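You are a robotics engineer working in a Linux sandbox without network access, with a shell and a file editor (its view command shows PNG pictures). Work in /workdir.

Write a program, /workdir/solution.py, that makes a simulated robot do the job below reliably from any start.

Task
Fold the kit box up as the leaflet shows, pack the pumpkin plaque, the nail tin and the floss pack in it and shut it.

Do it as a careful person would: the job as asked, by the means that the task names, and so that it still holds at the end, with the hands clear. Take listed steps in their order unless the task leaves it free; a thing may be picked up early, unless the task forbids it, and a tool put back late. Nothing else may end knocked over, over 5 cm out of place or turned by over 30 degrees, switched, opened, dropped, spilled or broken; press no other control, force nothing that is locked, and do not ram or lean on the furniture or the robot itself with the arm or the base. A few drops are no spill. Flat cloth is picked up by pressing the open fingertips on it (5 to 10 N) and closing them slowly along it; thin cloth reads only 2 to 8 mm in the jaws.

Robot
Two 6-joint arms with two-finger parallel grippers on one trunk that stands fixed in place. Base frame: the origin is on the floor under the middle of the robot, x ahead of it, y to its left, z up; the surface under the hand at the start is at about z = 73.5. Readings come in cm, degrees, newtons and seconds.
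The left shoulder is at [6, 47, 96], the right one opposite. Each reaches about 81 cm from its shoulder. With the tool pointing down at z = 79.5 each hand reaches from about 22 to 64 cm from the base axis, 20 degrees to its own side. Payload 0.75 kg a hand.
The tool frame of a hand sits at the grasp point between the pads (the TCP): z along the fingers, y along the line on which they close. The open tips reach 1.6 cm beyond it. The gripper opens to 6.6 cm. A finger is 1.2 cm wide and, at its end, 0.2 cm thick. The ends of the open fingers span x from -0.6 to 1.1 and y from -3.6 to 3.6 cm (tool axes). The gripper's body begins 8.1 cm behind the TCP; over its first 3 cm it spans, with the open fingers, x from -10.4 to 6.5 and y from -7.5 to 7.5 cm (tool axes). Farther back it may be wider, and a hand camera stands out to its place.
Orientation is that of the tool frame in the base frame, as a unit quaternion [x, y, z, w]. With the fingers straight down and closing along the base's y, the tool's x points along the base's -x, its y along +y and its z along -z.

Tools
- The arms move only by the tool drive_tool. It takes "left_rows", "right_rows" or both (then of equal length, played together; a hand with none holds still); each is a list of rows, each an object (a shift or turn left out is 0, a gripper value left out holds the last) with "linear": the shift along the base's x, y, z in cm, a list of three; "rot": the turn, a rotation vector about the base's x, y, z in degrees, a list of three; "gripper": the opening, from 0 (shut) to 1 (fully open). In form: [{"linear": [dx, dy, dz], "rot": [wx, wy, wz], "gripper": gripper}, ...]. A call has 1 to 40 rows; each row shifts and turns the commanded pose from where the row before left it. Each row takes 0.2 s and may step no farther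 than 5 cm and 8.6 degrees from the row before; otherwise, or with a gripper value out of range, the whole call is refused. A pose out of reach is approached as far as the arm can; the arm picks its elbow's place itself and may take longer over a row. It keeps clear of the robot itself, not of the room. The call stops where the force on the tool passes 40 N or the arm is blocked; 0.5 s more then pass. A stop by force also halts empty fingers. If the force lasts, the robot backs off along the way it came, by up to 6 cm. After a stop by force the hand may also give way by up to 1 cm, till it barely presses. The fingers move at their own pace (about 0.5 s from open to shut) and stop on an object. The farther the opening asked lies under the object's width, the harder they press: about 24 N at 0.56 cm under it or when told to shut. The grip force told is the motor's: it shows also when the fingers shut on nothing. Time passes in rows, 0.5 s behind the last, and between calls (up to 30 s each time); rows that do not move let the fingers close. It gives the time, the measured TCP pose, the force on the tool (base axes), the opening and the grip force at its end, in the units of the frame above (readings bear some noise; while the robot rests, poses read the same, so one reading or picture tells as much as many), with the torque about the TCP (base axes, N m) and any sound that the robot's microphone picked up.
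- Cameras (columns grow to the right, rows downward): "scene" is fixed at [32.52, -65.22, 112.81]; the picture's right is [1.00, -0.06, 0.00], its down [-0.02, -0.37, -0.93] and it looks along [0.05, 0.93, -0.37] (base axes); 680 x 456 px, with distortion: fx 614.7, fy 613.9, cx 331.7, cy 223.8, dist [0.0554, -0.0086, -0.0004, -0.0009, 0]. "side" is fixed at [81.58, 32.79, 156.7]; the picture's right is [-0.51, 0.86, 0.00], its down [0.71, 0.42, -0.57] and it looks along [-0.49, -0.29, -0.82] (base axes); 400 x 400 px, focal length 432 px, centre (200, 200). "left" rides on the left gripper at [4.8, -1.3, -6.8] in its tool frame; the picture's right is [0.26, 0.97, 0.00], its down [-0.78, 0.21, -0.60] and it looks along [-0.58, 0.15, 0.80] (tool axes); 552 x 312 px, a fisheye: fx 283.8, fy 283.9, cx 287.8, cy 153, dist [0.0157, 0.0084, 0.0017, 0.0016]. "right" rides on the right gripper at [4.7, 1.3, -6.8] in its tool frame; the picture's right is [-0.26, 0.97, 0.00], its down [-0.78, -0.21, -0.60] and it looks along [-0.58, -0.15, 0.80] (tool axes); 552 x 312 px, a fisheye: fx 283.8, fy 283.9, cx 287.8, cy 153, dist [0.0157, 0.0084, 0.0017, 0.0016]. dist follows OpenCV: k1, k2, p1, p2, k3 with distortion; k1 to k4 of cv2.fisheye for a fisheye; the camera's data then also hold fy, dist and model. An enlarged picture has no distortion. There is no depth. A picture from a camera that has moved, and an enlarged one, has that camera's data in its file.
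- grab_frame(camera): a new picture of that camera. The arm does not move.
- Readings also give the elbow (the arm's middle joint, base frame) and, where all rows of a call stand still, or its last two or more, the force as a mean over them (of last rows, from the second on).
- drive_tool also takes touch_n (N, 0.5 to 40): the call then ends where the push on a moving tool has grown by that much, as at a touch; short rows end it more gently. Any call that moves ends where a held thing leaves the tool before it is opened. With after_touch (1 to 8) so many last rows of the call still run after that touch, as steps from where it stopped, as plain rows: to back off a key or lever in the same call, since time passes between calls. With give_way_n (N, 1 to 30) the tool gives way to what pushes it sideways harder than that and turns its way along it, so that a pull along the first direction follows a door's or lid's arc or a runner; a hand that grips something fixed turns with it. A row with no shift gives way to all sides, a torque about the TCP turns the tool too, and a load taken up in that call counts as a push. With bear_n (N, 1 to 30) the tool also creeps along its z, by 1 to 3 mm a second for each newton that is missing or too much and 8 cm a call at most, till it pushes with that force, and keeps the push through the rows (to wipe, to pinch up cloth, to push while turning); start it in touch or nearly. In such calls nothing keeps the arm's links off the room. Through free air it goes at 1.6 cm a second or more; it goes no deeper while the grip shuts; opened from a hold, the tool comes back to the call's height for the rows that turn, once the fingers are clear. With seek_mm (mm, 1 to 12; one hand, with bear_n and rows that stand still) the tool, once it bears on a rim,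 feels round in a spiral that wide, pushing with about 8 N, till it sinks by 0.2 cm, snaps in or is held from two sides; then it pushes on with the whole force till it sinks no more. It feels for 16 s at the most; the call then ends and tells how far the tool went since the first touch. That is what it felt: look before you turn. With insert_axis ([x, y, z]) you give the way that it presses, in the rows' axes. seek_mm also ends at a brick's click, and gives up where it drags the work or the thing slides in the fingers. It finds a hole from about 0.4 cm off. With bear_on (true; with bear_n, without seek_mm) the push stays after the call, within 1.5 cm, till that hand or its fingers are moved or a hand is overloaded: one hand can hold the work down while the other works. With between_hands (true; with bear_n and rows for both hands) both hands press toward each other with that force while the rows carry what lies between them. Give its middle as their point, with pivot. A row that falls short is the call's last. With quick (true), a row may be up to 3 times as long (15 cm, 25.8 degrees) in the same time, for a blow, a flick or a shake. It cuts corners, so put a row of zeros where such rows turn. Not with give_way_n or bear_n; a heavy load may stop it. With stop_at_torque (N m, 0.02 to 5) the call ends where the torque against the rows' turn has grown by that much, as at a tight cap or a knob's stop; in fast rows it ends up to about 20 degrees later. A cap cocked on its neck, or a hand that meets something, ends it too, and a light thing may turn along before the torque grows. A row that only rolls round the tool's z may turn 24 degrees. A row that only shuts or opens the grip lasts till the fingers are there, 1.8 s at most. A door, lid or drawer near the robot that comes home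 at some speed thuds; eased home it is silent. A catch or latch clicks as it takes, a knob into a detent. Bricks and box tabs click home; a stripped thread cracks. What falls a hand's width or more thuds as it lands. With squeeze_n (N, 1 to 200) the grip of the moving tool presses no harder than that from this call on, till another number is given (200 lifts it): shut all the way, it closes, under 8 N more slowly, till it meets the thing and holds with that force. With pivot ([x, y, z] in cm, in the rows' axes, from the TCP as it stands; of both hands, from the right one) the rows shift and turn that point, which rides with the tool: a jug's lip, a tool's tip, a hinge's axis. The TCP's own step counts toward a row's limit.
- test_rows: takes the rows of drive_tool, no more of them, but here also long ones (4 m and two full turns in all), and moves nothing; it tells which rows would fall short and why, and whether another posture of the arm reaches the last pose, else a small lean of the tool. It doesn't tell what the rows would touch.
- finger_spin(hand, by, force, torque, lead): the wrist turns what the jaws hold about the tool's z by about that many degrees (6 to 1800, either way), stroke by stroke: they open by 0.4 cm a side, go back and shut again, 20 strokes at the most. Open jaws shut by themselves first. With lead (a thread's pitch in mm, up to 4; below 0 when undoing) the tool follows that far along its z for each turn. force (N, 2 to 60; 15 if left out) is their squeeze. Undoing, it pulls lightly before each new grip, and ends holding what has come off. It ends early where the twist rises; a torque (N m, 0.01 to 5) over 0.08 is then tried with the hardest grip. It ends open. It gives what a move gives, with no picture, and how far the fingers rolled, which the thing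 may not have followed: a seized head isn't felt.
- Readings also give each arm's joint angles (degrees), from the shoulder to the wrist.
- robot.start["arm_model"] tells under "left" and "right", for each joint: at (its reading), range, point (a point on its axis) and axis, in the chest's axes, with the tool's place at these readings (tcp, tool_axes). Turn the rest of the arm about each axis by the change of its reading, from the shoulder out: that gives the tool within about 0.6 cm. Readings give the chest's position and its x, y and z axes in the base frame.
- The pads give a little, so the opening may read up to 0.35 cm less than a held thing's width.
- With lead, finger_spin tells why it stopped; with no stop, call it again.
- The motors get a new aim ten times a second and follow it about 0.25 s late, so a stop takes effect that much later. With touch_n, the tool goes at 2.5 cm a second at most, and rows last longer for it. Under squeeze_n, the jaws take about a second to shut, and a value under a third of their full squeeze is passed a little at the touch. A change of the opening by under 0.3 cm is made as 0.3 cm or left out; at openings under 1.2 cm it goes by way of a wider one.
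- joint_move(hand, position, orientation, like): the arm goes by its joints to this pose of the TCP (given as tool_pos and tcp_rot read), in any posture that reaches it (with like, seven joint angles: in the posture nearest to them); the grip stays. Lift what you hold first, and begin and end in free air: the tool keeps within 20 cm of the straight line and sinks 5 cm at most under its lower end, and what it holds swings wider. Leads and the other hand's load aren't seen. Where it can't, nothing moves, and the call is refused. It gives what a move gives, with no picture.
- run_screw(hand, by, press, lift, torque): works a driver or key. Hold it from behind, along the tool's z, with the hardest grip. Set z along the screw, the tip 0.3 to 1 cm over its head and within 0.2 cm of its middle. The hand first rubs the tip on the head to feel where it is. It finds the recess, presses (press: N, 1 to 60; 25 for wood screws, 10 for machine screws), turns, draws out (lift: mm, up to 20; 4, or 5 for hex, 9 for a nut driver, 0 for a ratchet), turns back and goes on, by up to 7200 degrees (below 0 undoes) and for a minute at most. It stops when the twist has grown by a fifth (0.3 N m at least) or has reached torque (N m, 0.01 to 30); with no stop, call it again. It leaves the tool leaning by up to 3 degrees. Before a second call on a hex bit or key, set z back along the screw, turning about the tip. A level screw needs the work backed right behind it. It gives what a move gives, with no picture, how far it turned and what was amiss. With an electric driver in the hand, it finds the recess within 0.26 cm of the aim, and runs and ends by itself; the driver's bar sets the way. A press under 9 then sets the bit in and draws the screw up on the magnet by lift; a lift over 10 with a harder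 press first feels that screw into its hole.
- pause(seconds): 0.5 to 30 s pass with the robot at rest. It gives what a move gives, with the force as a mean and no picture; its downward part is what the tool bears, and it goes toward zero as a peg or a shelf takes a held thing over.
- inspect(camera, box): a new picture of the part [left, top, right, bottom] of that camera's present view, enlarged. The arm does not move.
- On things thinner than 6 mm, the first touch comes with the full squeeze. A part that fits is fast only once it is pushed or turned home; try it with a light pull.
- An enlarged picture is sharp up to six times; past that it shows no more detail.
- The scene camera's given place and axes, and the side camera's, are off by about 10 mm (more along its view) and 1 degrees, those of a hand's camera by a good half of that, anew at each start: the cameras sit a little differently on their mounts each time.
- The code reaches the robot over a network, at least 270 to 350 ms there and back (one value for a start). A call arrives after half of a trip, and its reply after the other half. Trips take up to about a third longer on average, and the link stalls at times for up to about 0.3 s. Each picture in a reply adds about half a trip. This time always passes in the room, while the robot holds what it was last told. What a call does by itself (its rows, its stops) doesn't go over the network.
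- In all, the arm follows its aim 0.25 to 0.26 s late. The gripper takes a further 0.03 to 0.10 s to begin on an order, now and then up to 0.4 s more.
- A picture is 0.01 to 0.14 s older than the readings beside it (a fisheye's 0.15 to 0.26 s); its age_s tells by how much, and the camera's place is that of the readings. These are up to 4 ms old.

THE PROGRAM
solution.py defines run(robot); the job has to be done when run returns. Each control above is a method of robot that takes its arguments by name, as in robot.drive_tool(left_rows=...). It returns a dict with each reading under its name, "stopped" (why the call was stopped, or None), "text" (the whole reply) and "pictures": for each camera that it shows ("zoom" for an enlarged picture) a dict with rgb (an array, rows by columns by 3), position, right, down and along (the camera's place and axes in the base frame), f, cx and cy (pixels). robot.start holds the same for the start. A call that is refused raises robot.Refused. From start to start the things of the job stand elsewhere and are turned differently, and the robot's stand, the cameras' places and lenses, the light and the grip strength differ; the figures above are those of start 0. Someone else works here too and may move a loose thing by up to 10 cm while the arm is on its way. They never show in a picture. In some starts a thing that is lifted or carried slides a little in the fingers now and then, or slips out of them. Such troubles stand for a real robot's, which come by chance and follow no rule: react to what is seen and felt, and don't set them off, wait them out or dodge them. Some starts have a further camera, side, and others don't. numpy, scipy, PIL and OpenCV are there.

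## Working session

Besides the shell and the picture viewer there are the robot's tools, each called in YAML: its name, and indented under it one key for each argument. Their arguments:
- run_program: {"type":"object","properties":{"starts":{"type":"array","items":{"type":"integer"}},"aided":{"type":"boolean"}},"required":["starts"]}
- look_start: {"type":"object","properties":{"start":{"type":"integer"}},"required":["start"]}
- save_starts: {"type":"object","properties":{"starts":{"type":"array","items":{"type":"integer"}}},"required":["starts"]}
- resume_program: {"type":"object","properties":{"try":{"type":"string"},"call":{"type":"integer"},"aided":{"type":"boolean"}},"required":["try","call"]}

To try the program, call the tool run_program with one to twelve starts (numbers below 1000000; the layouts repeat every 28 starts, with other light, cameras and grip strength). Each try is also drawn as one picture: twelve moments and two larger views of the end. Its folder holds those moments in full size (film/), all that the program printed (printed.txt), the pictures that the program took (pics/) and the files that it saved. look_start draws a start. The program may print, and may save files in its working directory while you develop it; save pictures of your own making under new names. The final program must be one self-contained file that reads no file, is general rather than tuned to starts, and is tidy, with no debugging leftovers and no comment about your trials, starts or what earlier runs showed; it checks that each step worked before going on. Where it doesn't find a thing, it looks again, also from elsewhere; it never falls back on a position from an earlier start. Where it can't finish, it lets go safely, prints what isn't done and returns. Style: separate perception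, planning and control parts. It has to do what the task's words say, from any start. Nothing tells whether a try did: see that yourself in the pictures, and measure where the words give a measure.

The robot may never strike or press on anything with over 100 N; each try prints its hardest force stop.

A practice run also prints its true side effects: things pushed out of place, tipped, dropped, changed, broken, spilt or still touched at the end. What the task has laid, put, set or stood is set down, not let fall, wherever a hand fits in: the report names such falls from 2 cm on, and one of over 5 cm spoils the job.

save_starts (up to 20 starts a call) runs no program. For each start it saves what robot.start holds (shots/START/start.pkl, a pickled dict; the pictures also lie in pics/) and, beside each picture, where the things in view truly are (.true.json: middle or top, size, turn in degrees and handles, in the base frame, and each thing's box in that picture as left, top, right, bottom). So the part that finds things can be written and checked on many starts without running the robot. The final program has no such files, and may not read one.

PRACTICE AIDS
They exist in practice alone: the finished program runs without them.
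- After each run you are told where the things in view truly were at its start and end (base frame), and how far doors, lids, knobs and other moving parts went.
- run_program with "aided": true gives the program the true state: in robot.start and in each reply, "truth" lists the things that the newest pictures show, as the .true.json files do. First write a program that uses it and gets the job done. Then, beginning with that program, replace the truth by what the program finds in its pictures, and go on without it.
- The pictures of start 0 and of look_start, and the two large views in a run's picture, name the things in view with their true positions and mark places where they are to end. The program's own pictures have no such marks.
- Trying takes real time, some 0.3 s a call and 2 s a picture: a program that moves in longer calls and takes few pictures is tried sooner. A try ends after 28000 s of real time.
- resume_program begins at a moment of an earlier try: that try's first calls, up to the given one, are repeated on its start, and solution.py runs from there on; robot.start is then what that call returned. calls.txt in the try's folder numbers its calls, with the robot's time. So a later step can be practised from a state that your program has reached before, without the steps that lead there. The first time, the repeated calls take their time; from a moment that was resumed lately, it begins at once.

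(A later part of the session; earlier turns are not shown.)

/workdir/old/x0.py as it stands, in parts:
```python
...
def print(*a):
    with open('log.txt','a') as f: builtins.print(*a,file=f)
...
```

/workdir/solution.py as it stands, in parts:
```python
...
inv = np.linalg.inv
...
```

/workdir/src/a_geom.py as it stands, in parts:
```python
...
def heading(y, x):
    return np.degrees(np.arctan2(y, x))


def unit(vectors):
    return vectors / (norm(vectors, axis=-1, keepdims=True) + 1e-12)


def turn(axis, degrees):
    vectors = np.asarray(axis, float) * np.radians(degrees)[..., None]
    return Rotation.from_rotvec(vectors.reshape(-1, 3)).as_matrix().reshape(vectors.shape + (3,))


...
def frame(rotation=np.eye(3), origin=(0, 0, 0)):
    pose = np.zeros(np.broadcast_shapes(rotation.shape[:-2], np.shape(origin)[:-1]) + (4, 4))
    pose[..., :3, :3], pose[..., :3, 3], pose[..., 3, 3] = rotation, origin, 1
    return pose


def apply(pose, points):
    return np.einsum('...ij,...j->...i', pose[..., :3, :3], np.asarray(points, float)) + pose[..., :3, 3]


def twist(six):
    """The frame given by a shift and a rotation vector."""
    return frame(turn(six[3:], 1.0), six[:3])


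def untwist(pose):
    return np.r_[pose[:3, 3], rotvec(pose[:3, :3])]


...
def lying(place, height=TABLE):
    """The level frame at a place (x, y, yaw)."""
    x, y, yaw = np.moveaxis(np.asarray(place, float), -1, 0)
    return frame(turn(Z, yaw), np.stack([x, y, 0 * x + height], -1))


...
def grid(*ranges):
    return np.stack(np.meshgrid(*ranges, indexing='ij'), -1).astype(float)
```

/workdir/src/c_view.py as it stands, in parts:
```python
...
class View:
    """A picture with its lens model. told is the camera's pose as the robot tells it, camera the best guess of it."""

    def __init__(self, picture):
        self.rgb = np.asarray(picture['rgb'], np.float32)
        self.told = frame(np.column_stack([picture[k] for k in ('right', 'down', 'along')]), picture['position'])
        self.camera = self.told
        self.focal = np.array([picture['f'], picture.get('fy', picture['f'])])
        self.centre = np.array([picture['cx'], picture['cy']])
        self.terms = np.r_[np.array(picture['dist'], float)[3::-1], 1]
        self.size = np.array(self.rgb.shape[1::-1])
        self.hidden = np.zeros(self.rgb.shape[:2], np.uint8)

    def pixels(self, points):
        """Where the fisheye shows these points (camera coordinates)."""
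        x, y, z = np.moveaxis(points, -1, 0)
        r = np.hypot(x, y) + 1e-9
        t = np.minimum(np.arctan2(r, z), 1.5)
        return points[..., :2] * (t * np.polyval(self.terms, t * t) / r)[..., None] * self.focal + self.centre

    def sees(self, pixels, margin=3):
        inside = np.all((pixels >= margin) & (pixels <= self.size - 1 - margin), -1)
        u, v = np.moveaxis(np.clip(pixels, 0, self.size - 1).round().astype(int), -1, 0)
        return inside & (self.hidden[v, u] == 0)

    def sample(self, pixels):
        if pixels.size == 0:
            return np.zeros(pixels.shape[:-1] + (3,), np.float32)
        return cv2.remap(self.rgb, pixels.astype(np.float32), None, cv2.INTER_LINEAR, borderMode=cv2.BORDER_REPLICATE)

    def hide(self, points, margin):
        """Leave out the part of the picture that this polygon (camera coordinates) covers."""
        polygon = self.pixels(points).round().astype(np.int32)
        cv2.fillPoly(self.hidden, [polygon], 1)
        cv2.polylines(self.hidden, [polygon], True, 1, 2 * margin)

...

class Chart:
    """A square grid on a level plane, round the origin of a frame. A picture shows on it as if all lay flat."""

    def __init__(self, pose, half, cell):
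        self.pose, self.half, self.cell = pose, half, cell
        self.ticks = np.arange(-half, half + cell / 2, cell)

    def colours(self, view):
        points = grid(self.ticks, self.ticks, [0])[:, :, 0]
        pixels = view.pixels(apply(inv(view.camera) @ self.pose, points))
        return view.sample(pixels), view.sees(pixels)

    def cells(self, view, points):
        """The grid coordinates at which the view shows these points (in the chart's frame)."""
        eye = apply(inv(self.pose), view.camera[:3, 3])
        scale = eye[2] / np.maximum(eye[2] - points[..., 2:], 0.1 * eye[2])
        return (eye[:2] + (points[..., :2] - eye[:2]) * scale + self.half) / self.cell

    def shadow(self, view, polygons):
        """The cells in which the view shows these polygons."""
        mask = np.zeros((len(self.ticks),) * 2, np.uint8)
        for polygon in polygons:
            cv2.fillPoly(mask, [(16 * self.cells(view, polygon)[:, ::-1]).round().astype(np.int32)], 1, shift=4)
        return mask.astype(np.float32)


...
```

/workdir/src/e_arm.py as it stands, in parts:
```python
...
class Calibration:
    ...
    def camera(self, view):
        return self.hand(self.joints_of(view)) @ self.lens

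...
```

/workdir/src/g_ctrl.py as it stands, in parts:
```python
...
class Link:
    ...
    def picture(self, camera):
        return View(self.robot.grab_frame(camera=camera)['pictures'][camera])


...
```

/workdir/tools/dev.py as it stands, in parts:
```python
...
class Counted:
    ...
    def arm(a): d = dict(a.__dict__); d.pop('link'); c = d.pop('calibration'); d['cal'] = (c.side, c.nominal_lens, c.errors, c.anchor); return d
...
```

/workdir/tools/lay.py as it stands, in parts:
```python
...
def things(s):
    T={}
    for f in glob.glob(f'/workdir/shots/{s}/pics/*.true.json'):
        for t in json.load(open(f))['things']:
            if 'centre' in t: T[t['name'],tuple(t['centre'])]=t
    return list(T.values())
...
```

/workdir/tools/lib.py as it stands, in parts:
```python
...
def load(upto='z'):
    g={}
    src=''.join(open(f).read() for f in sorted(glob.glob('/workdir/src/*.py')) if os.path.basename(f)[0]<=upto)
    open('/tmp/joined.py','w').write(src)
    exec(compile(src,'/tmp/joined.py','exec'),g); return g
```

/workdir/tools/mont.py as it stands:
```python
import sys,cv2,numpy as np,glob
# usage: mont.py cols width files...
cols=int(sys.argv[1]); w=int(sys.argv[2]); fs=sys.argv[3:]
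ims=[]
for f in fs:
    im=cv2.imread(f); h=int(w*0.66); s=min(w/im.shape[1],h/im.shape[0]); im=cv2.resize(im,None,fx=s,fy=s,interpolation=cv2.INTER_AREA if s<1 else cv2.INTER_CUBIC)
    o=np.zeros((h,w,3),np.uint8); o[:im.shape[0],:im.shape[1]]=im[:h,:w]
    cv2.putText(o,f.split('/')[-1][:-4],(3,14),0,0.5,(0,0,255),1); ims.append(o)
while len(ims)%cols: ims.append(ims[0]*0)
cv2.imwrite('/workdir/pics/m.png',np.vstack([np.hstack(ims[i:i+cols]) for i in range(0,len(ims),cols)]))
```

View /workdir/pics/m.png

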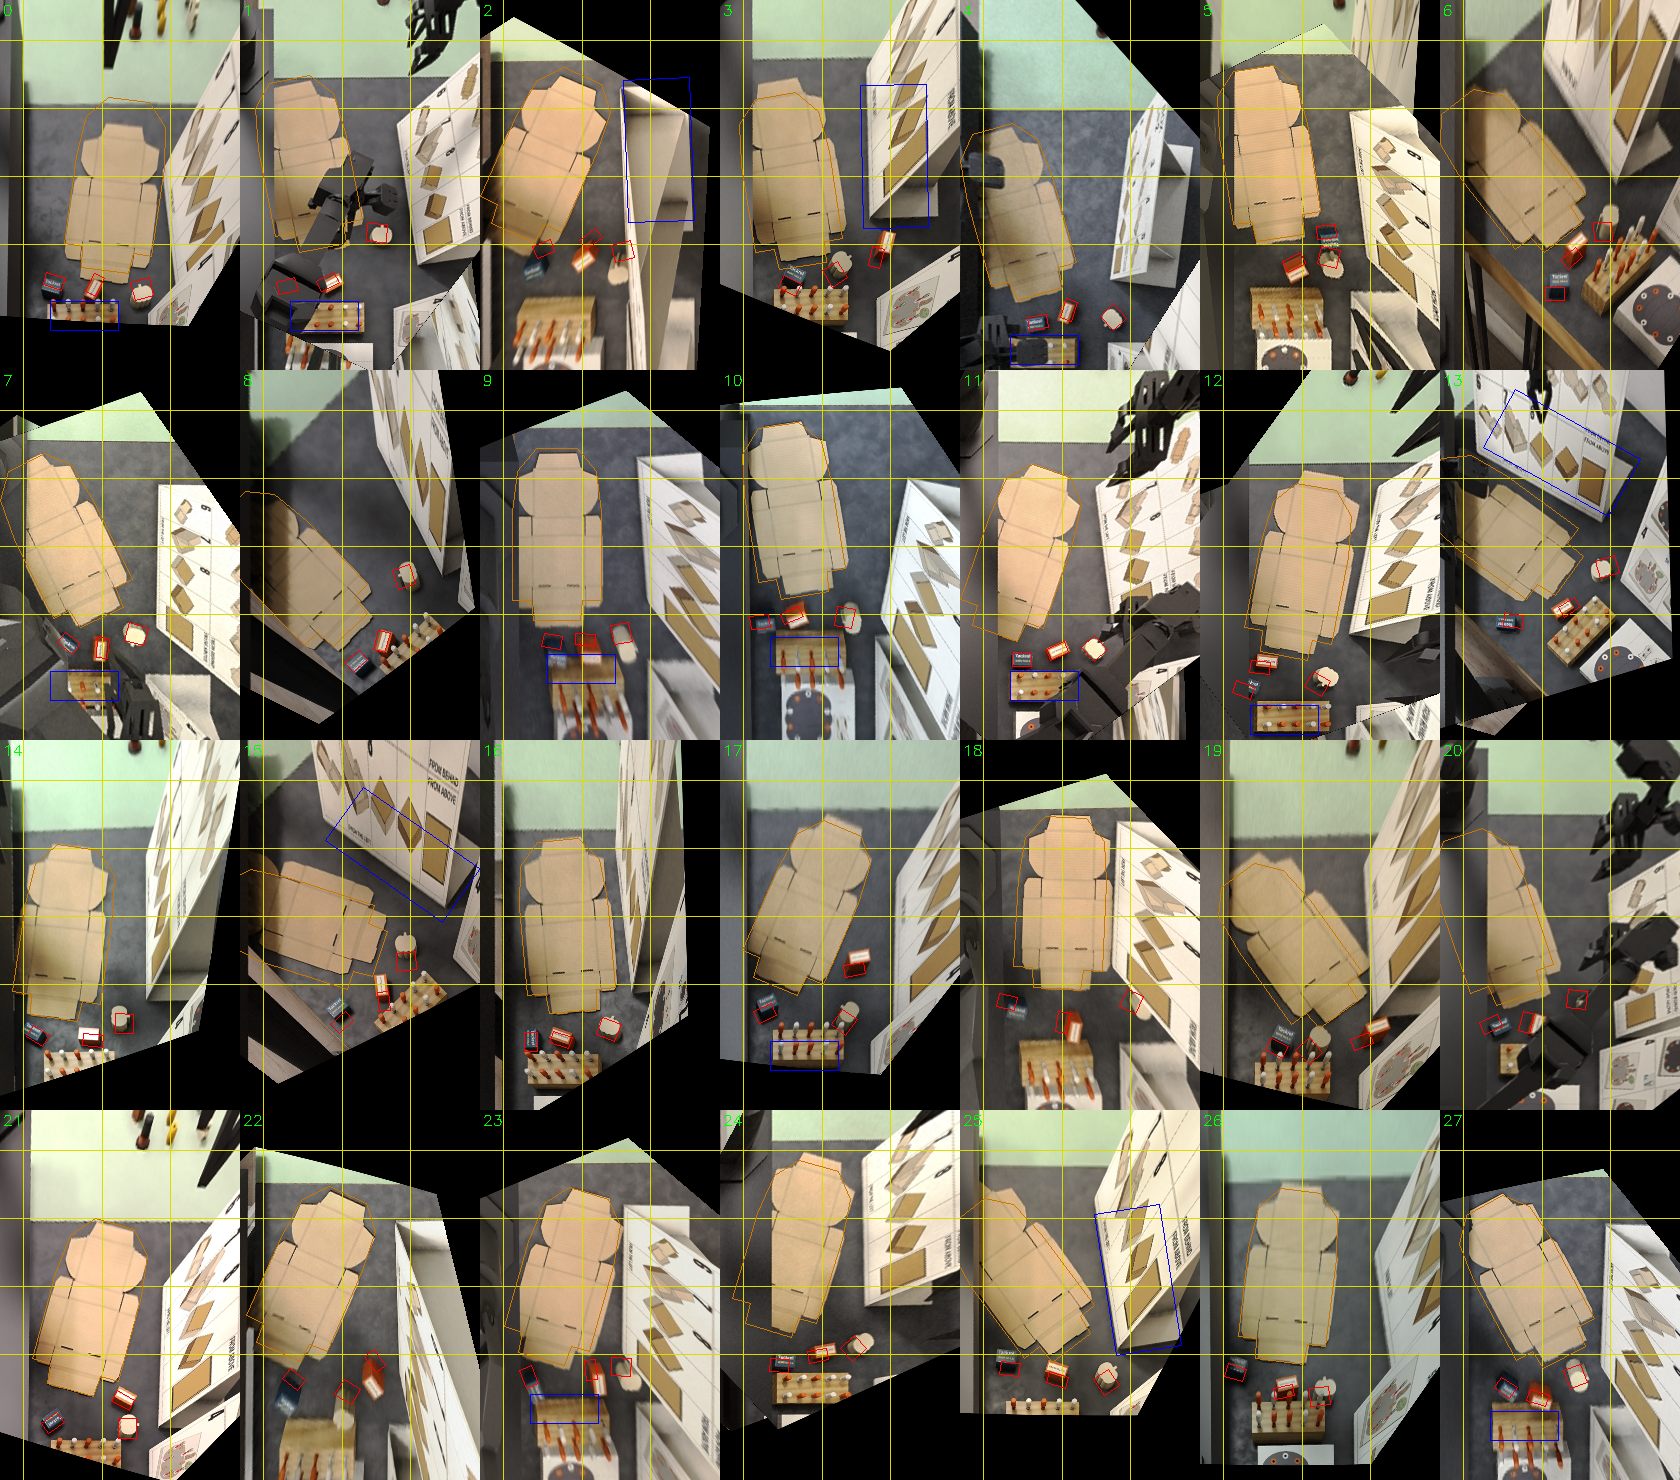

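View /workdir/pics/items.png

```text
The path /workdir/pics/items.png does not exist. Please provide a valid path.
```

```bash
cd /workdir; cat > /tmp/crop.py <<'EOF'
import sys; sys.path.insert(0,'/workdir/tools'); import lib; globals().update(lib.load('d'))
from lay import things
import pickle
rows=[]
for name in ('pumpkin plaque','nail tin','floss pack'):
    L=[]
    for s in range(28):
        d=pickle.load(open(f'/workdir/shots/{s}/start.pkl','rb')); v=View(d['pictures']['right'])
        for t in things(s):
            if t['name']==name:
                cx,cy=v.pixels(apply(inv(v.camera),t['centre'])).round().astype(int)
                if 45<cx<505 and 45<cy<265: L.append(cv2.resize(v.rgb[cy-45:cy+45,cx-45:cx+45,::-1].astype(np.uint8),(140,140),interpolation=cv2.INTER_CUBIC))
    print(name,len(L)); L=(L+[L[0]*0]*20)[:20]; rows+= [np.hstack(L[:10]),np.hstack(L[10:])]
cv2.imwrite('/workdir/pics/items.png',np.vstack(rows))
EOF
python3 /tmp/crop.py; python3 - <<'EOF'
import pickle
d=pickle.load(open('/workdir/shots/0/start.pkl','rb'))
print(d.keys()); print({k:(v if k!='rgb' else v.shape) for k,v in d['pictures']['left'].items()})
for s in range(28):
    d=pickle.load(open(f'/workdir/shots/{s}/start.pkl','rb')); print(s,d['left_tool_pos'],d['right_tool_pos'],list(d['pictures']),[round(x) for x in d['pictures']['scene']['position']])
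EOF
```

```text
pumpkin plaque 27
nail tin 4
floss pack 17
dict_keys(['stopped', 'text', 'time', 'left_tool_pos', 'left_tcp_rot', 'left_ft_force', 'left_ft_torque', 'left_grip_width', 'left_grip_force', 'left_joint angles', 'left_elbow', 'right_tool_pos', 'right_tcp_rot', 'right_ft_force', 'right_ft_torque', 'right_grip_width', 'right_grip_force', 'right_joint angles', 'right_elbow', 'chest position', 'chest axes', 'pictures', 'arm_model'])
{'position': array([ 27.08,  14.03, 111.32]), 'right': array([-0.2522,  0.9675,  0.016 ]), 'down': array([0.7825, 0.1941, 0.5917]), 'along': array([ 0.5694,  0.1617, -0.806 ]), 'f': 283.8, 'cx': 287.8, 'cy': 153.0, 'fy': 283.9, 'dist': array([0.0157, 0.0084, 0.0017, 0.0016]), 'model': 'fisheye', 'age_s': 0.22, 'rgb': (312, 552, 3)}
0 [31.81, 15.42, 104.4] [37.52, -18.2, 100.45] ['scene', 'right', 'left', 'side'] [33, -65, 113]
1 [48.36, 33.96, 96.57] [28.08, -6.22, 94.02] ['scene', 'right', 'left', 'side'] [58, 93, 117]
2 [48.08, 34.08, 98.4] [28.37, -5.02, 105.44] ['scene', 'right', 'left', 'side'] [73, 92, 118]
3 [37.42, 18.36, 97.96] [33.29, -11.68, 105.26] ['scene', 'right', 'left', 'side'] [12, -60, 118]
4 [34.88, 4.58, 98.57] [41.97, -28.33, 96.89] ['scene', 'right', 'left', 'side'] [30, 83, 126]
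5 [34.68, 23.27, 99.99] [28.11, -6.51, 105.93] ['scene', 'right', 'left', 'side'] [62, -52, 107]
6 [37.2, 18.77, 98.55] [39.97, -11.56, 96.55] ['scene', 'right', 'left', 'side'] [30, -98, 110]
7 [32.04, 14.84, 105.2] [33.62, -10.47, 104.42] ['scene', 'right', 'left', 'side'] [69, 84, 124]
8 [36.38, 20.45, 100.95] [33.74, -9.91, 98.76] ['scene', 'right', 'left', 'side'] [81, -50, 109]
9 [31.82, 15.46, 103.75] [39.89, -11.83, 95.96] ['scene', 'right', 'left', 'side'] [9, 96, 109]
10 [33.23, 29.71, 106.51] [28.76, -1.59, 105.61] ['scene', 'right', 'left', 'side'] [25, 105, 122]
11 [31.93, 15.09, 106.72] [36.72, -19.58, 97.12] ['scene', 'right', 'left', 'side'] [64, 83, 118]
12 [27.75, 7.9, 106.41] [36.96, -27.1, 97.77] ['scene', 'right', 'left', 'side'] [12, 81, 120]
13 [45.88, 32.66, 96.54] [28.18, -5.95, 102.58] ['scene', 'right', 'left', 'side'] [82, -45, 116]
14 [38.24, 16.5, 97.43] [36.12, -20.85, 102.79] ['scene', 'right', 'left', 'side'] [50, -61, 119]
15 [36.03, 21.13, 102.05] [32.98, -12.36, 103.09] ['scene', 'right', 'left', 'side'] [72, -54, 124]
16 [33.66, 10.29, 101.43] [31.12, -16.74, 105.64] ['scene', 'right', 'left', 'side'] [66, -60, 111]
17 [36.5, 20.24, 102.16] [32.91, -12.63, 101.65] ['scene', 'right', 'left', 'side'] [21, -66, 107]
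18 [38.01, 17.15, 99.33] [33.11, -11.93, 101.2] ['scene', 'right', 'left', 'side'] [6, 96, 123]
19 [34.59, 6.35, 97.24] [40.32, -25.97, 103.68] ['scene', 'right', 'left', 'side'] [22, -78, 104]
20 [37.96, 17.16, 98.83] [32.81, -12.87, 102.77] ['scene', 'right', 'left', 'side'] [82, 76, 117]
21 [27.91, 7.13, 104.58] [35.92, -21.19, 105.25] ['scene', 'right', 'left', 'side'] [14, -71, 122]
22 [35.05, 22.51, 98.23] [28.27, -5.16, 94.08] ['scene', 'right', 'left', 'side'] [52, 96, 103]
23 [36.59, 20.13, 102.23] [33.84, -9.83, 101.39] ['scene', 'right', 'left', 'side'] [6, 92, 119]
24 [33.86, 34.21, 97.08] [34.86, -4.83, 99.85] ['scene', 'right', 'left', 'side'] [56, -51, 109]
25 [36.78, 19.71, 99.01] [27.04, -10.01, 105.66] ['scene', 'right', 'left', 'side'] [26, -64, 123]
26 [33.24, 11.84, 103.1] [31.5, -15.83, 105.78] ['scene', 'right', 'left', 'side'] [29, -71, 104]
27 [33.41, 11.25, 101.49] [32.37, -13.92, 100.43] ['scene', 'right', 'left', 'side'] [18, 94, 114]
```

View /workdir/pics/items.png

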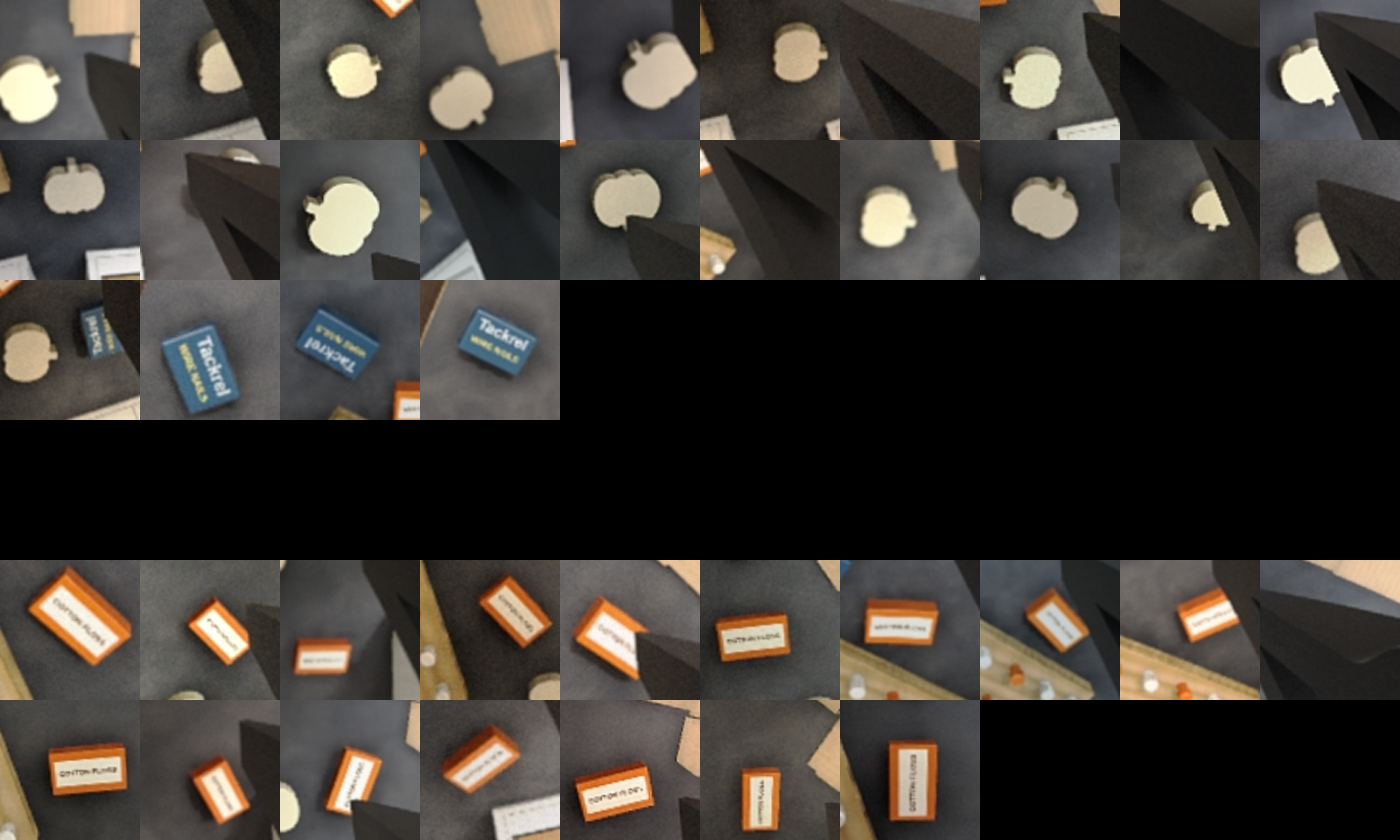

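```bash
cd /workdir; python3 tools/mont.py 5 330 $(for s in 0 1 2 4 6 8 10 11 13 15 17 19 21 24 25; do echo shots/$s/pics/000_left.png; done)
```

```text
(no output)
```

View /workdir/pics/m.png

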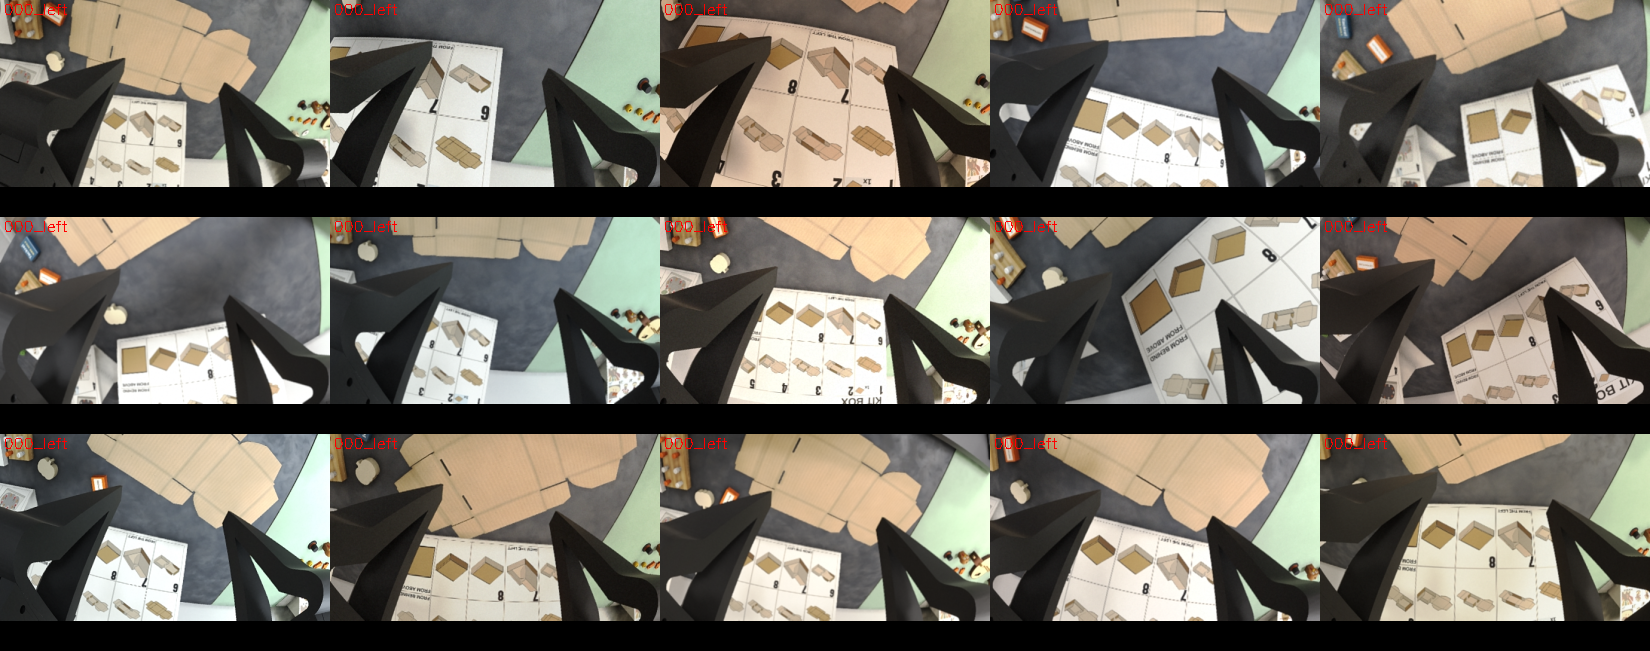

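```bash
cd /workdir; for r in 061 062 064; do echo "== $r"; sed -n '/^def experiment/,$p' runs/${r}*/solution.py | cut -c1-260; cat runs/${r}*/log.txt | sed -E "s/np.float64//g; s/\[[0-9.]+,[0-9.]+ .*$//; s/\[ */[/g; s/\. /  /g; s/\.\]/]/g; s/  */ /g" | cut -c1-150; done; cat runs/081*/log.txt | sed -E "s/\[[0-9.]+,[0-9.]+ .*$//; s/\[ */[/g; s/\. /  /g; s/\.\]/]/g; s/  */ /g"; tail -3 runs/064*/calls.txt | cut -c1-400
```

```text
== 061
def experiment(job):
    pin(job,(-1,1),35); lock_front(job); true_angles(job); job.park(job.right); peek(job); save(job,'front')
423 pin 6.26 [1.1 -1.6 24.5] 
423 room 3.1 1 5.54 1 
426 |58,10,61 s83,87 e92,91 R [-0.3 8.7] F[-5 2] L [8.8 0.2] F[-1 27] 
427 |71,11,67 s83,87 e92,91 R [2 8.1] F[-3 3] L [8.8 0.2] F[-1 25] 
428 |70,12,94 s83,87 e92,91 R [2.8 6.2] F[-4 4] L [8.8 0.2] F[-2 26] 
429 |66,12,108 s90,90 e92,90 R [2.7 5.3] F[2 5] L [8.8 0.2] F[-2 27] 
430 |66,11,109 s90,90 e92,90 R [2.7 5.2] F[4 15] L [8.8 0.2] F[-2 24] 
431 |66,10,109 s90,90 e93,91 R [2.7 5.2] F[6 14] L [4.7 8 ] F[2 1] 
431 SAVE held 
432 |66,10,110 s90,90 e92,90 R [2.7 5.2] F[7 14] L [4.5 4.3] F[1 2] 
433 |66,10,110 s90,90 e91,89 R [2.7 5.2] F[7 15] L [3.7 3.4] F[2 2] 
434 |66,10,110 s90,90 e91,89 R [2.7 5.2] F[5 15] L [2.4 2.5] F[3 2] 
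435 |66,8,111 s90,90 e92,90 R [2.6 5 ] F[-1 16] L [1.1 2 ] F[6 2] 
436 |67,8,111 s91,90 e94,92 R [2.5 5 ] F[-5 18] L [0.6 1.6] F[12 5] 
437 |67,8,111 s91,91 e96,94 R [2.5 5 ] F[-9 24] L [0.6 1.6] F[11 4] 
438 |68,8,111 s91,91 e97,94 R [2.5 4.9] F[-3 30] L [0.6 1.5] F[10 2] 
439 |68,8,112 s91,91 e97,95 R [2.5 4.9] F[-5 30] L [0.4 1.1] F[13 5] 
440 |69,8,112 s91,91 e98,95 R [2.5 4.9] F[4 24] L [7.6 10.2] F[-1 -2] 
441 |37,1,66 s85,87 e94,91 R [-2.9 10.8] F[5 -3] L [7.7 10.2] F[-2 -2] 
444 seen [36.29 18.2 2.5 ] {} 0.27 82 
444 SAVE front 
== 062
def experiment(job):
    pin(job,(-1,1),35); lock_front(job); true_angles(job); job.park(job.right); peek(job); save(job,'front')
423 pin 6.26 [0.7 -1.5 20.7] 
423 room 3.12 1 5.54 1 
426 |63,10,56 s83,87 e92,91 R [-0 8.8] F[-6 2] L [8.8 0.2] F[-2 23] 
427 |29,1,33 s83,87 e92,91 R [-7.7 1.1] F[-1 0] L [8.8 0.2] F[-1 23] 
428 |74,3,36 s83,87 e92,91 R [-1.2 7 ] F[-5 2] L [8.8 0.2] F[-1 22] 
429 |90,3,36 s83,87 e92,91 R [0.8 7.1] F[-5 3] L [8.8 0.2] F[-1 23] 
430 |91,14,58 s83,86 e97,105 R [1.6 6.5] F[-9 7] L [8.8 0.2] F[-1 23] 
431 |91,25,72 s83,86 e97,106 R [2 5.9] F[-4 8] L [8.8 0.2] F[-1 21] 
432 |91,26,83 s83,86 e94,100 R [2 5.5] F[-2 20] L [8.8 0.2] F[-3 20] 
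433 |91,28,81 s83,86 e94,96 R [2 5.5] F[-2 19] L [4.7 8 ] F[2 0] 
433 SAVE held 
434 |90,30,81 s83,86 e94,92 R [2.1 5.5] F[-2 17] L [4.6 4.5] F[1 3] 
435 |89,39,85 s84,86 e91,91 R [2.1 5.5] F[-1 17] L [4.1 3.6] F[4 3] 
436 |89,41,100 s85,86 e89,90 R [2 5.4] F[-5 19] L [3.2 2.6] F[8 6] 
437 |90,46,104 s86,86 e90,90 R [2 5.3] F[-1 17] L [1.3 2.1] F[6 3] 
438 |90,50,105 s87,87 e91,91 R [2 5.3] F[-1 16] L [0 1.9] F[6 4] 
439 |89,87,73 s89,89 e90,90 R [2.1 4.9] F[-5 23] L [-0.6 1.8] F[3 2] 
440 |89,96,63 s90,90 e90,90 R [2.1 4.8] F[2 24] L [-0.6 1.8] F[2 2] 
441 |89,96,64 s90,90 e90,90 R [2 4.8] F[-5 28] L [-0.9 1.3] F[7 4] 
442 |89,97,63 s90,90 e90,90 R [2 4.8] F[-1 32] L [7.8 10.2] F[-2 -2] 
443 |52,56,57 s85,87 e88,88 R [-2.9 10.6] F[3 -3] L [7.8 10.2] F[-2 -2] 
446 seen [35.87 18.15 -6.11] {} 0.12 28 
446 SAVE front 
== 064
def experiment(job):
    a, b = job.right, job.left; c = Crease(job.box,'front',1); xr, xl = 3, 0
    R = lambda w: tipstep(c, xr, *w); L = lambda w: tipstep(c, xl, *w); log = lambda: note(front_log(a,c).split(' p')[0], 'R', tiplog(a,c), 'L', tiplog(b,c))
    b.move(L((5.0,7,44)), rest=1); b.trim(); a.move(R((2.0,5.5,-50,6,18)))
    for w in [(4.4,4.6,44,0,3),(4.05,3.6,44,-2,4),(3.1,2.55,44,-4,4),(2.4,2.1,44,-5,3),(1.85,1.85,44,-6,3),(1.4,1.7,44,-6,3),(1.0,1.6,44,-7,3),(1.0,1.6,44,-10,3)]: b.move(L(w), speed=.6, rest=1); log()
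    for N in (24,30,34): a.move(R((2.1,5.1,-50,6,N)), rest=2); log()
    job.link.picture('scene'); job.link.picture('left')
    b.move(L((1.5,1.6,44)), L((4,2.5,44)), L((8,10,38))); log()
    a.move(R((2.1,5.5,-50)), R((1.5,7.5,-50)), R((-3,11,-45))); log()
    true_angles(job); job.park(job.right); peek(job); save(job,'front')
436 |90,31,80 s83,86 e94,91 R [2.1 5.5] F[-1 16] L [4.7 4.4] F[2 4] 
437 |89,39,86 s84,86 e91,91 R [2.1 5.4] F[-2 15] L [4.2 3.4] F[2 2] 
438 |89,40,101 s85,86 e90,91 R [2.1 5.4] F[-5 17] L [3.3 2.5] F[8 6] 
439 |89,46,106 s86,86 e89,89 R [2.1 5.3] F[-3 16] L [2.7 2 ] F[10 5] 
440 |89,51,110 s87,87 e90,90 R [2.1 5.3] F[-2 15] L [1.9 1.9] F[9 5] 
441 |90,58,112 s88,88 e90,90 R [2.1 5.2] F[-2 16] L [1.3 1.6] F[9 3] 
442 SOUND click, click 
442 |90,80,100 s89,89 e90,90 R [2.3 4.8] F[1 12] L [-0.1 1.6] F[3 2] 
443 |90,81,100 s89,89 e90,90 R [2.3 4.6] F[-2 13] L [-0.8 1.7] F[4 0] 
444 |90,81,99 s89,89 e90,90 R [2.4 4.6] F[-3 21] L [-0.8 1.7] F[5 0] 
445 |90,84,97 s89,89 e90,90 R [2.3 4.6] F[-0 24] L [-0.8 1.7] F[5 -0] 
446 |90,90,91 s89,89 e90,90 R [2.3 4.5] F[3 27] L [-0.9 1.7] F[5 0] 
449 |90,92,88 s89,89 e90,? R [2.3 4.5] F[3 27] L [7.9 10.1] F[-0 -2] 
450 |90,93,86 s90,90 e90,? R [-2.8 10.6] F[4 -2] L [7.9 10.1] F[-1 -2] 
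453 seen [36.28 17.77 -3.96] {} 0.15 34 
453 SAVE front 
775 hold 5.46 1 
775 lift 1.13 -1 
778 0.27 b0 l0 f62 w98,90 e?,? L [21.7 2.3] [1 1 2] R [-1 -3 22] 
779 10 b9 l0 f62 w97,90 e?,? L [21.1 4.8] [-2 1 -3] R [-1 -4 23] 
780 20 b17 l3 f62 w96,90 e?,? L [20.1 7.1] [-2 1 -4] R [-2 -5 24] 
781 35 b? l8 f62 w96,90 e88,? L [18 9.9] [-2 3 1] R [-0 -2 22] 
782 55 b? l8 f62 w97,90 e88,? L [14 12.7] [-1 4 1] R [0 -2 21] 
783 75 b? l6 f62 w97,90 e88,? L [9.1 14.2] [-2 6 -0] R [1 -1 21] 
784 92 b? l5 f62 w97,90 e90,? L [4.9 14 ] [-5 6 0] R [0 -2 21] 
785 b? l2 f62 w97,90 e90,? L [13.6 13 ] [2 -2 1] R [0 -2 21] 
787 b? l0 f62 w97,? e90,98 L [11.6 19.6] [1 1 -3] R [0 -2 21] 
787 push 6.8 1 
790 (60, 0) b58 l2 f63 w97,90 e?,? L [18.4 10.6] [0 0 -2] R [-0 -3 21] 
791 (80, 2) b78 l4 f63 w97,90 e?,? L [12.3 10.7] [-2 2 1] R [-0 -1 21] 
792 (90, 14) b91 l16 f? w97,90 e92,98 L [8.5 9.1] [-2 4 1] R [-0 -3 22] 
793 (90, 35) b91 l34 f? w97,90 e93,98 L [6.9 8 ] [-3 3 3] R [0 -2 21] 
794 (90, 50) b91 l48 f63 w97,90 e93,98 L [6.1 7 ] [-3 1 3] R [-0 -2 21] 
795 (90, 58) b91 l56 f63 w97,90 e93,98 L [5.7 6.4] [-2 2 3] R [-0 -1 21] 
795 SAVE nearly 
796 59 b91 l57 f63 w97,90 e93,98 L [5.6 6.3] [-3 2 2] R [-1 -3 22] 
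797 b91 l58 f63 w97,90 e93,98 L [5.6 6.2] [-3 2 3] R [3 4 -4] 
798 b91 l58 f63 w97,90 e93,98 L [5.6 6.2] [-3 1 3] R [1 0 2] 
799 80 b90 l61 f77 w97,90 e93,97 L [5.6 6.1] [-2 2 2] R [-1 -3 2] 
800 97 b90 l60 f94 w97,90 e93,97 L [5.6 6.1] [-3 3 4] R [-2 -6 1] 
801 114 b89 l62 f112 w97,90 e93,97 L [5.7 6.1] [-3 4 4] R [-2 -6 2] 
802 65 b86 l72 f112 w97,90 e91,91 L [5.9 5.5] [-2 4 7] R [1 -3 1] 
803 71 b86 l79 f116 w97,90 e89,89 L [5.9 4.9] [-2 4 9] R [1 -3 0] 
804 77 b87 l87 f101 w97,89 e89,89 L [5.9 4.2] [-2 3 5] R [-0 -4 1] 
805 b87 l85 f92 w97,89 e89,89 L [5.8 4.2] [-0 0 1] R [-0 0 -3] 
805 SAVE in 
806 84 b87 l88 f91 w97,89 e89,90 L [5.7 3.9] [-1 1 4] R [-0 0 -3] 
807 90 b88 l94 f86 w97,89 e90,90 L [5.7 3.3] [-0 1 4] R [0 1 -3] 
808 90 b88 l95 f85 w97,89 e90,90 L [5.7 3.2] [2 -1 7] R [-0 -0 -3] 
809 90 b88 l95 f85 w97,89 e90,90 L [5.8 3.1] [1 -1 13] R [-0 0 -2] 
810 90 b88 l95 f? w97,89 e90,90 L [5.5 3.6] [-1 0 -2] R [0 1 -3] 
811 84 b88 l95 f? w97,89 e90,90 L [5.5 4.2] [2 -0 -3] R [1 -1 -3] 
812 70 b88 l95 f? w97,89 e90,90 L [5.5 5.3] [2 -1 -2] R [1 0 -3] 
813 50 b88 l95 f? w97,89 e90,90 L [5.5 7.6] [-0 -1 -2] R [-0 -0 -2] 
814 b88 l95 f? w97,89 e90,90 L [5.4 7.6] [-0 0 -3] R [-0 0 -3] 
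816 seen [36.62 11.05 -0.94] {} 0.43 107 
816 SAVE shut 
451 1003.6 s drive_tool
452 1007.1 s drive_tool
453 1007.4 s grab_frame
```

```bash
cd /workdir; rm src/e_arm.py src/g_ctrl.py src/h_crease.py src/k_job.py
cat > src/b_robot.py <<'EOF'


# ---------------------------------------------------------------- the arms
# A hand's pose is that of the frame between the fingers' ends, with the tool's axes.
SIGN = {'left': -1, 'right': 1}
UPPER_ARM, UPPER_BEND, FOREARM, WRIST_TO_TCP = 30.59, 11.23, 30.0, 20.0
BEAM_EDGE, BEAM_TOP, BEAM_BOTTOM, FOOT_RADIUS = 17.0, 82.5, 77.5, 11.0
ENDS = frame(origin=(0.36, 0, 1.41))
OPEN = 6.6


def shoulder(side):
    return np.array([6.0, -47.0 * SIGN[side], 96.0])


def links(side, q):
    """Axes of the six joints, a point on each, and the hand's pose."""
    s, top, q = SIGN[side], shoulder(side), np.moveaxis(q, -1, 0)
    swing = turn(Z, s * q[0])
    forearm = swing @ turn(Y, q[1] + q[2])
    rolled = forearm @ turn(Z, s * q[3])
    hand = rolled @ turn(Y, q[4]) @ turn(Z, s * q[5])
    elbow = top + (swing @ turn(Y, q[1] + UPPER_BEND))[..., 2] * UPPER_ARM
    wrist = elbow + forearm[..., 2] * FOREARM
    axes = [s * Z, swing[..., 1], swing[..., 1], s * forearm[..., 2], rolled[..., 1], s * hand[..., 2]]
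    return axes, [top, top, elbow, wrist, wrist, wrist], frame(hand, wrist + hand[..., 2] * WRIST_TO_TCP) @ ENDS


def joint_angles(side, hand):
    """The joints for a pose of the hand; beyond reach, those of the stretched arm."""
    s = SIGN[side]
    x, y, z = np.moveaxis(apply(hand @ inv(ENDS), -WRIST_TO_TCP * Z) - shoulder(side), -1, 0)
    span, swing, slant = np.sqrt(x * x + y * y + z * z), heading(y, x), heading(np.hypot(x, y), z)
    rise, drop = (np.degrees(np.arccos(np.clip((a * a + span * span - b * b) / (2 * a * span), -1, 1)))
                  for a, b in ((UPPER_ARM, FOREARM), (FOREARM, UPPER_ARM)))
    rest = turn(Y, -slant - drop) @ turn(Z, -swing) @ hand[..., :3, :3]
    roll, spin = heading(rest[..., 1, 2], rest[..., 0, 2]), heading(rest[..., 2, 1], -rest[..., 2, 0])
    bend = np.degrees(np.arccos(np.clip(rest[..., 2, 2], -1, 1)))
    return np.stack([s * swing, slant - rise - UPPER_BEND, rise + drop + UPPER_BEND, s * roll, bend, s * spin], -1)


def sag(q, shoulder_give, elbow_give):
    """How far the arm's weight bends its joints, from what they give with the arm stretched out."""
    forearm = sin(q[..., 1] + q[..., 2])
    whole = (UPPER_ARM * sin(q[..., 1] + UPPER_BEND) + FOREARM * forearm) / 50
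    return np.stack([shoulder_give * whole, elbow_give * forearm], -1) @ np.eye(6)[1:3]


def downward(yaw=0.0, lean=0.0, toward=0.0):
    """The hand's axes: fingers down and closing along y turned by yaw, then leant, the wrist toward that heading."""
    return turn(turn(Z, toward)[..., 1], lean) @ turn(Z, yaw) @ np.diag([-1.0, 1, -1])


def both_sides(balls):
    return np.array([(x, s * y, z, radius) for x, y, z, radius in balls for s in ((-1, 1) if y else (1,))])


def hand_balls(opening):
    """Balls (x, y, z, radius) that hold the hand's outermost parts."""
    y = opening / 2
    return both_sides([(0, y + 0.2, -0.4, 0.4), (0, y + 0.8, -2, 0.8), (-0.3, y + 1.4, -4.5, 1.4),
                       (-0.4, y + 2.1, -8, 2.2), (0, 5.8, -11.4, 2.0), (-8.8, 0, -12, 2.6), (4.6, 0.7, -9.4, 2.2),
                       (0, 0, -15, 4.2), (0, 0, -21.4, 4.5)])


GUARDED_BALLS = both_sides([(-0.2, 3.2, -2.7, 2.5), (-0.2, 3.3, -7.0, 3.8), (-0.3, 4.3, -10.3, 4.3),
                            (-9.4, 1.1, -12.1, 3.2), (-6.0, 0, -13.0, 3.0), (4.6, 1.1, -9.4, 2.4), (2.9, 0, -13.2, 3.4)])


def leeway(side, q, least_bend):
    """How far the arm is from its joints' ends, its singular poses and the room it keeps round the robot; about in cm."""
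    centres = apply(links(side, q)[2][..., None, :, :], GUARDED_BALLS[:, :3])
    ahead, above = centres[..., 0] - BEAM_EDGE, centres[..., 2] - BEAM_TOP
    beam = np.hypot(np.maximum(ahead, 0), np.maximum(above, 0)) + np.minimum(np.maximum(ahead, above), 0)
    foot = norm((centres - shoulder(side))[..., :2], axis=-1) - FOOT_RADIUS
    joints = np.minimum(q - (-170, -100, 26, -160, least_bend, -170), (170, 68, 172, 160, 122, 170) - q) / 4
    return np.minimum(joints.min(-1), (np.minimum(beam, foot) - GUARDED_BALLS[:, 3]).min(-1) - 0.6)


def finger_hull(sign, opening):
    depth = np.linspace(0, 8.5, 7)[:, None]
    edges = [((-0.5, 0, 0), (-0.36, 0.06, -1)), ((0.5, 0, 0), (0.25, 0.06, -1)),
             ((-0.5, 0.2, 0), (-0.36, 0.5, -1)), ((0.5, 0.2, 0), (0.25, 0.5, -1))]
    return (np.vstack([start + depth * way for start, way in edges]) + Y * opening / 2) * (1, sign, 1)


def finger_outline():
    """Points on the open fingers' outline near their ends, as the hand's camera sees it, and its direction there."""
    depth, across = np.linspace(0.3, 2.5, 8)[:, None], np.linspace(-0.3, 0.3, 4)[:, None]
    far, near = np.array([-0.35, 0.095, -1]), np.array([0.197, 0.45, -1])
    points = np.vstack([depth * far - 0.485 * X, across * X, depth * near + (0.485, 0.2, 0)]) + 3.26 * Y
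    ways = np.vstack([0 * depth - far, 0 * across + X, 0 * depth + near])
    return np.vstack([points, points * (1, -1, 1)]), np.vstack([ways, ways * (-1, 1, -1)])
EOF
python3 - <<'EOF'
import re
p='/workdir/src/c_view.py'; s=open(p).read()
s=s.replace('''    """A picture with its lens model. told is the camera's pose as the robot tells it, camera the best guess of it."""
''','''    """A hand camera's picture. told is the camera's pose as the robot tells it, camera the best guess of it."""
''')
s=s.replace('''        self.hidden = np.zeros(self.rgb.shape[:2], np.uint8)
''','''        self.fingers = self.hidden = np.zeros(self.rgb.shape[:2], bool)
''')
s=s.replace("return inside & (self.hidden[v, u] == 0)","return inside & ~self.hidden[v, u]")
a=s.index("    def hide(self, points, margin):"); b=s.index("class Chart:")
s=s[:a]+'''    def points_at(self, height):
        """For each pixel, the point of this height that it looks at; far off where it looks upward."""
        plane = (grid(*map(np.arange, self.size)).transpose(1, 0, 2) - self.centre) / self.focal
        t = np.linspace(0, 1.5, 100)
        t = np.interp(norm(plane, axis=-1, keepdims=True), t * np.polyval(self.terms, t * t), t)
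        rays = np.dstack([unit(plane) * np.sin(t), np.cos(t)]) @ self.camera[:3, :3].T
        return self.camera[:3, 3] + rays * (self.camera[2, 3] - height) / np.maximum(-rays[..., 2:], 0.01)

    def hide_fingers(self, lens, opening, margin):
        mask = np.zeros(self.rgb.shape[:2], np.uint8)
        for sign in (-1, 1):
            hull = cv2.convexHull(self.pixels(apply(inv(lens), finger_hull(sign, opening))).round().astype(np.int32))
            cv2.fillPoly(mask, [hull], 1)
            cv2.polylines(mask, [hull], True, 1, 2 * margin)
        self.fingers = self.hidden = mask > 0

    def hide_beam(self):
        behind = np.minimum(self.points_at(BEAM_TOP)[..., 0], self.points_at(BEAM_BOTTOM)[..., 0]) < BEAM_EDGE + 0.5
        self.hidden = self.fingers | behind


'''+s[b:]
open(p,'w').write(s)
EOF
cat > src/e_calib.py <<'EOF'


# ---------------------------------------------------------------- the errors of an arm and its camera
Sighting = namedtuple('Sighting', 'q box weight')


class Calibration:
    """Errors of the joints' readings (6), the camera's mount (6), the arm's height (1) and its sag (2).

    The anchor ties the arm's frame to that of the other arm.
    """
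    SPREAD = np.array([0.01, 1, 1, 2.5, 2, 2] + [0.7] * 3 + [0.6] * 3 + [0.2, 0.4, 0.4])

    def __init__(self, side, told_lens, errors=np.zeros(15), anchor=np.eye(4)):
        self.side, self.told_lens, self.errors, self.anchor = side, told_lens, errors, anchor
        self.lens, self.stand = told_lens @ twist(errors[6:12]), anchor @ frame(origin=errors[12] * Z)

    def anchored(self, shift):
        return Calibration(self.side, self.told_lens, self.errors, shift @ self.anchor)

    def offsets(self, q):
        return self.errors[:6] + sag(q, *self.errors[13:])

    def hand(self, q):
        """The hand's true pose at these readings."""
        return self.stand @ links(self.side, q + self.offsets(q))[2]

    def readings(self, hand):
        q = joint_angles(self.side, inv(self.stand) @ hand)
        return q - self.offsets(q)

    def joints_of(self, view):
        return joint_angles(self.side, view.told @ inv(self.told_lens))

    def place_camera(self, view, margin=5):
        """Give the view its camera's true pose, and hide the robot in it."""
        view.camera = self.hand(self.joints_of(view)) @ self.lens
        view.hide_fingers(self.lens, view.opening, margin)
        view.hide_beam()
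        return view

    def sighting(self, view, fit):
        """The blank's pose in the camera's frame, with a matrix that weighs the errors of the camera's pose."""
        box = inv(view.camera) @ fit.box
        carry = np.stack([untwist(box @ twist(1e-4 * e) @ inv(box)) for e in np.eye(6)], 1) * 1e4
        covariance = carry @ fit.covariance[:6, :6] @ carry.T + np.diag([0.06] * 3 + [0.12] * 3) ** 2
        return Sighting(self.joints_of(view), box, np.linalg.cholesky(inv(covariance)).T)

    def finger_pixels(self, view):
        points, ways = finger_outline()
        pixels, ahead = (view.pixels(apply(inv(self.lens), p)) for p in (points, points + 0.01 * ways))
        return pixels, unit(ahead - pixels) @ [[0, -1], [1, 0]]

    def finger_edges(self, view, reach):
        """Where the picture goes from dark finger to bright ground near each point of the outline."""
        pixels, across = self.finger_pixels(view)
        steps = np.arange(-reach, reach + 0.1, 0.25)
        brightness = view.sample(pixels[:, None] + across[:, None] * steps[:, None]).mean(-1)
        return pixels + across * steps[ndimage.gaussian_filter1d(brightness, 3, order=1).argmax(1)][:, None]

    def refined(self, sightings, box, fingers=None):
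        """The calibration and the blank's pose that explain the sightings, and each sighting's misfit.

        fingers is a view of the open fingers against a bright ground.
        """
        def unpack(x):
            return Calibration(self.side, self.told_lens, x[:15], self.anchor), box @ lying(x[15:], 0)

        def misses(x, edges):
            trial, pose = unpack(x)
            cameras = trial.hand(np.array([s.q for s in sightings])) @ trial.lens
            parts = [s.weight @ untwist(inv(camera) @ pose @ inv(s.box)) for s, camera in zip(sightings, cameras)]
            if edges is not None:
                pixels, across = trial.finger_pixels(fingers)
                parts.append(np.sum((pixels - edges) * across, 1) / 0.7)
            return np.concatenate(parts + [x / np.r_[self.SPREAD, 5, 5, 10]])

        x = np.r_[self.errors, 0, 0, 0]
        for reach in (None, None, None) if fingers is None else (None, 14, 14, 10, 6, 4, 3):
            edges = reach and unpack(x)[0].finger_edges(fingers, reach)
            miss, step = misses(x, edges), 0 * x
            jacobian = np.stack([misses(x + 1e-4 * e, edges) - miss for e in np.eye(18)], 1) * 1e4
            for scale in (np.inf, 8, 4, 3, 2):
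                weight = 1 / (1 + ((miss + jacobian @ step) / scale) ** 2)
                weight[-18:] = 1
                step = -np.linalg.solve(jacobian.T @ (jacobian * weight[:, None]), jacobian.T @ (weight * miss))
            x = x + step
        return *unpack(x), norm(misses(x, None)[:-18].reshape(-1, 6), axis=1)
EOF
sed -i 's/    def __init__(self, picture):/    def __init__(self, picture, opening=OPEN):/; s/        self.rgb = np.asarray(picture\[.rgb.\], np.float32)/        self.rgb, self.opening = np.asarray(picture['"'rgb'"'], np.float32), opening/' src/c_view.py
cat > /tmp/t1.py <<'EOF'
import sys; sys.path.insert(0,'/workdir/tools'); import lib; globals().update(lib.load('e'))
import pickle,time
L=[]
for s,side in ((0,'left'),(11,'left'),(13,'left'),(6,'right'),(10,'right'),(21,'right')):
    d=pickle.load(open(f'/workdir/shots/{s}/start.pkl','rb')); v=View(d['pictures'][side])
    told=frame(Rotation.from_quat(d[side+'_tcp_rot']).as_matrix(),d[side+'_tool_pos'])@ENDS
    c=Calibration(side,inv(told)@v.told); t=time.time(); c.place_camera(v,25); print(time.time()-t, np.abs(v.camera-v.told).max())
    im=v.rgb.copy(); im[v.hidden,2]+=70; L.append(np.clip(im,0,255).astype(np.uint8)[...,::-1])
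cv2.imwrite('/workdir/pics/m.png',np.vstack([np.hstack(L[:3]),np.hstack(L[3:])]))
P=frame(downward(np.zeros(40000)+10,np.zeros(40000)+20,0),np.zeros((40000,3))+(35,10,80)); t=time.time(); q=c.readings(P); print(time.time()-t); l=leeway('right',q,20); print(time.time()-t,l[0],np.abs(c.hand(q)-P).max())
EOF
python3 /tmp/t1.py
```

```text
0.048154592514038086 1.4210854715202004e-14
0.040456533432006836 1.4210854715202004e-14
0.04448390007019043 1.4210854715202004e-14
0.04440164566040039 2.1316282072803006e-14
0.04290437698364258 2.842170943040401e-14
0.0418238639831543 1.4210854715202004e-14
0.027405977249145508
0.15169501304626465 -3.6925 6.172765314836353
```

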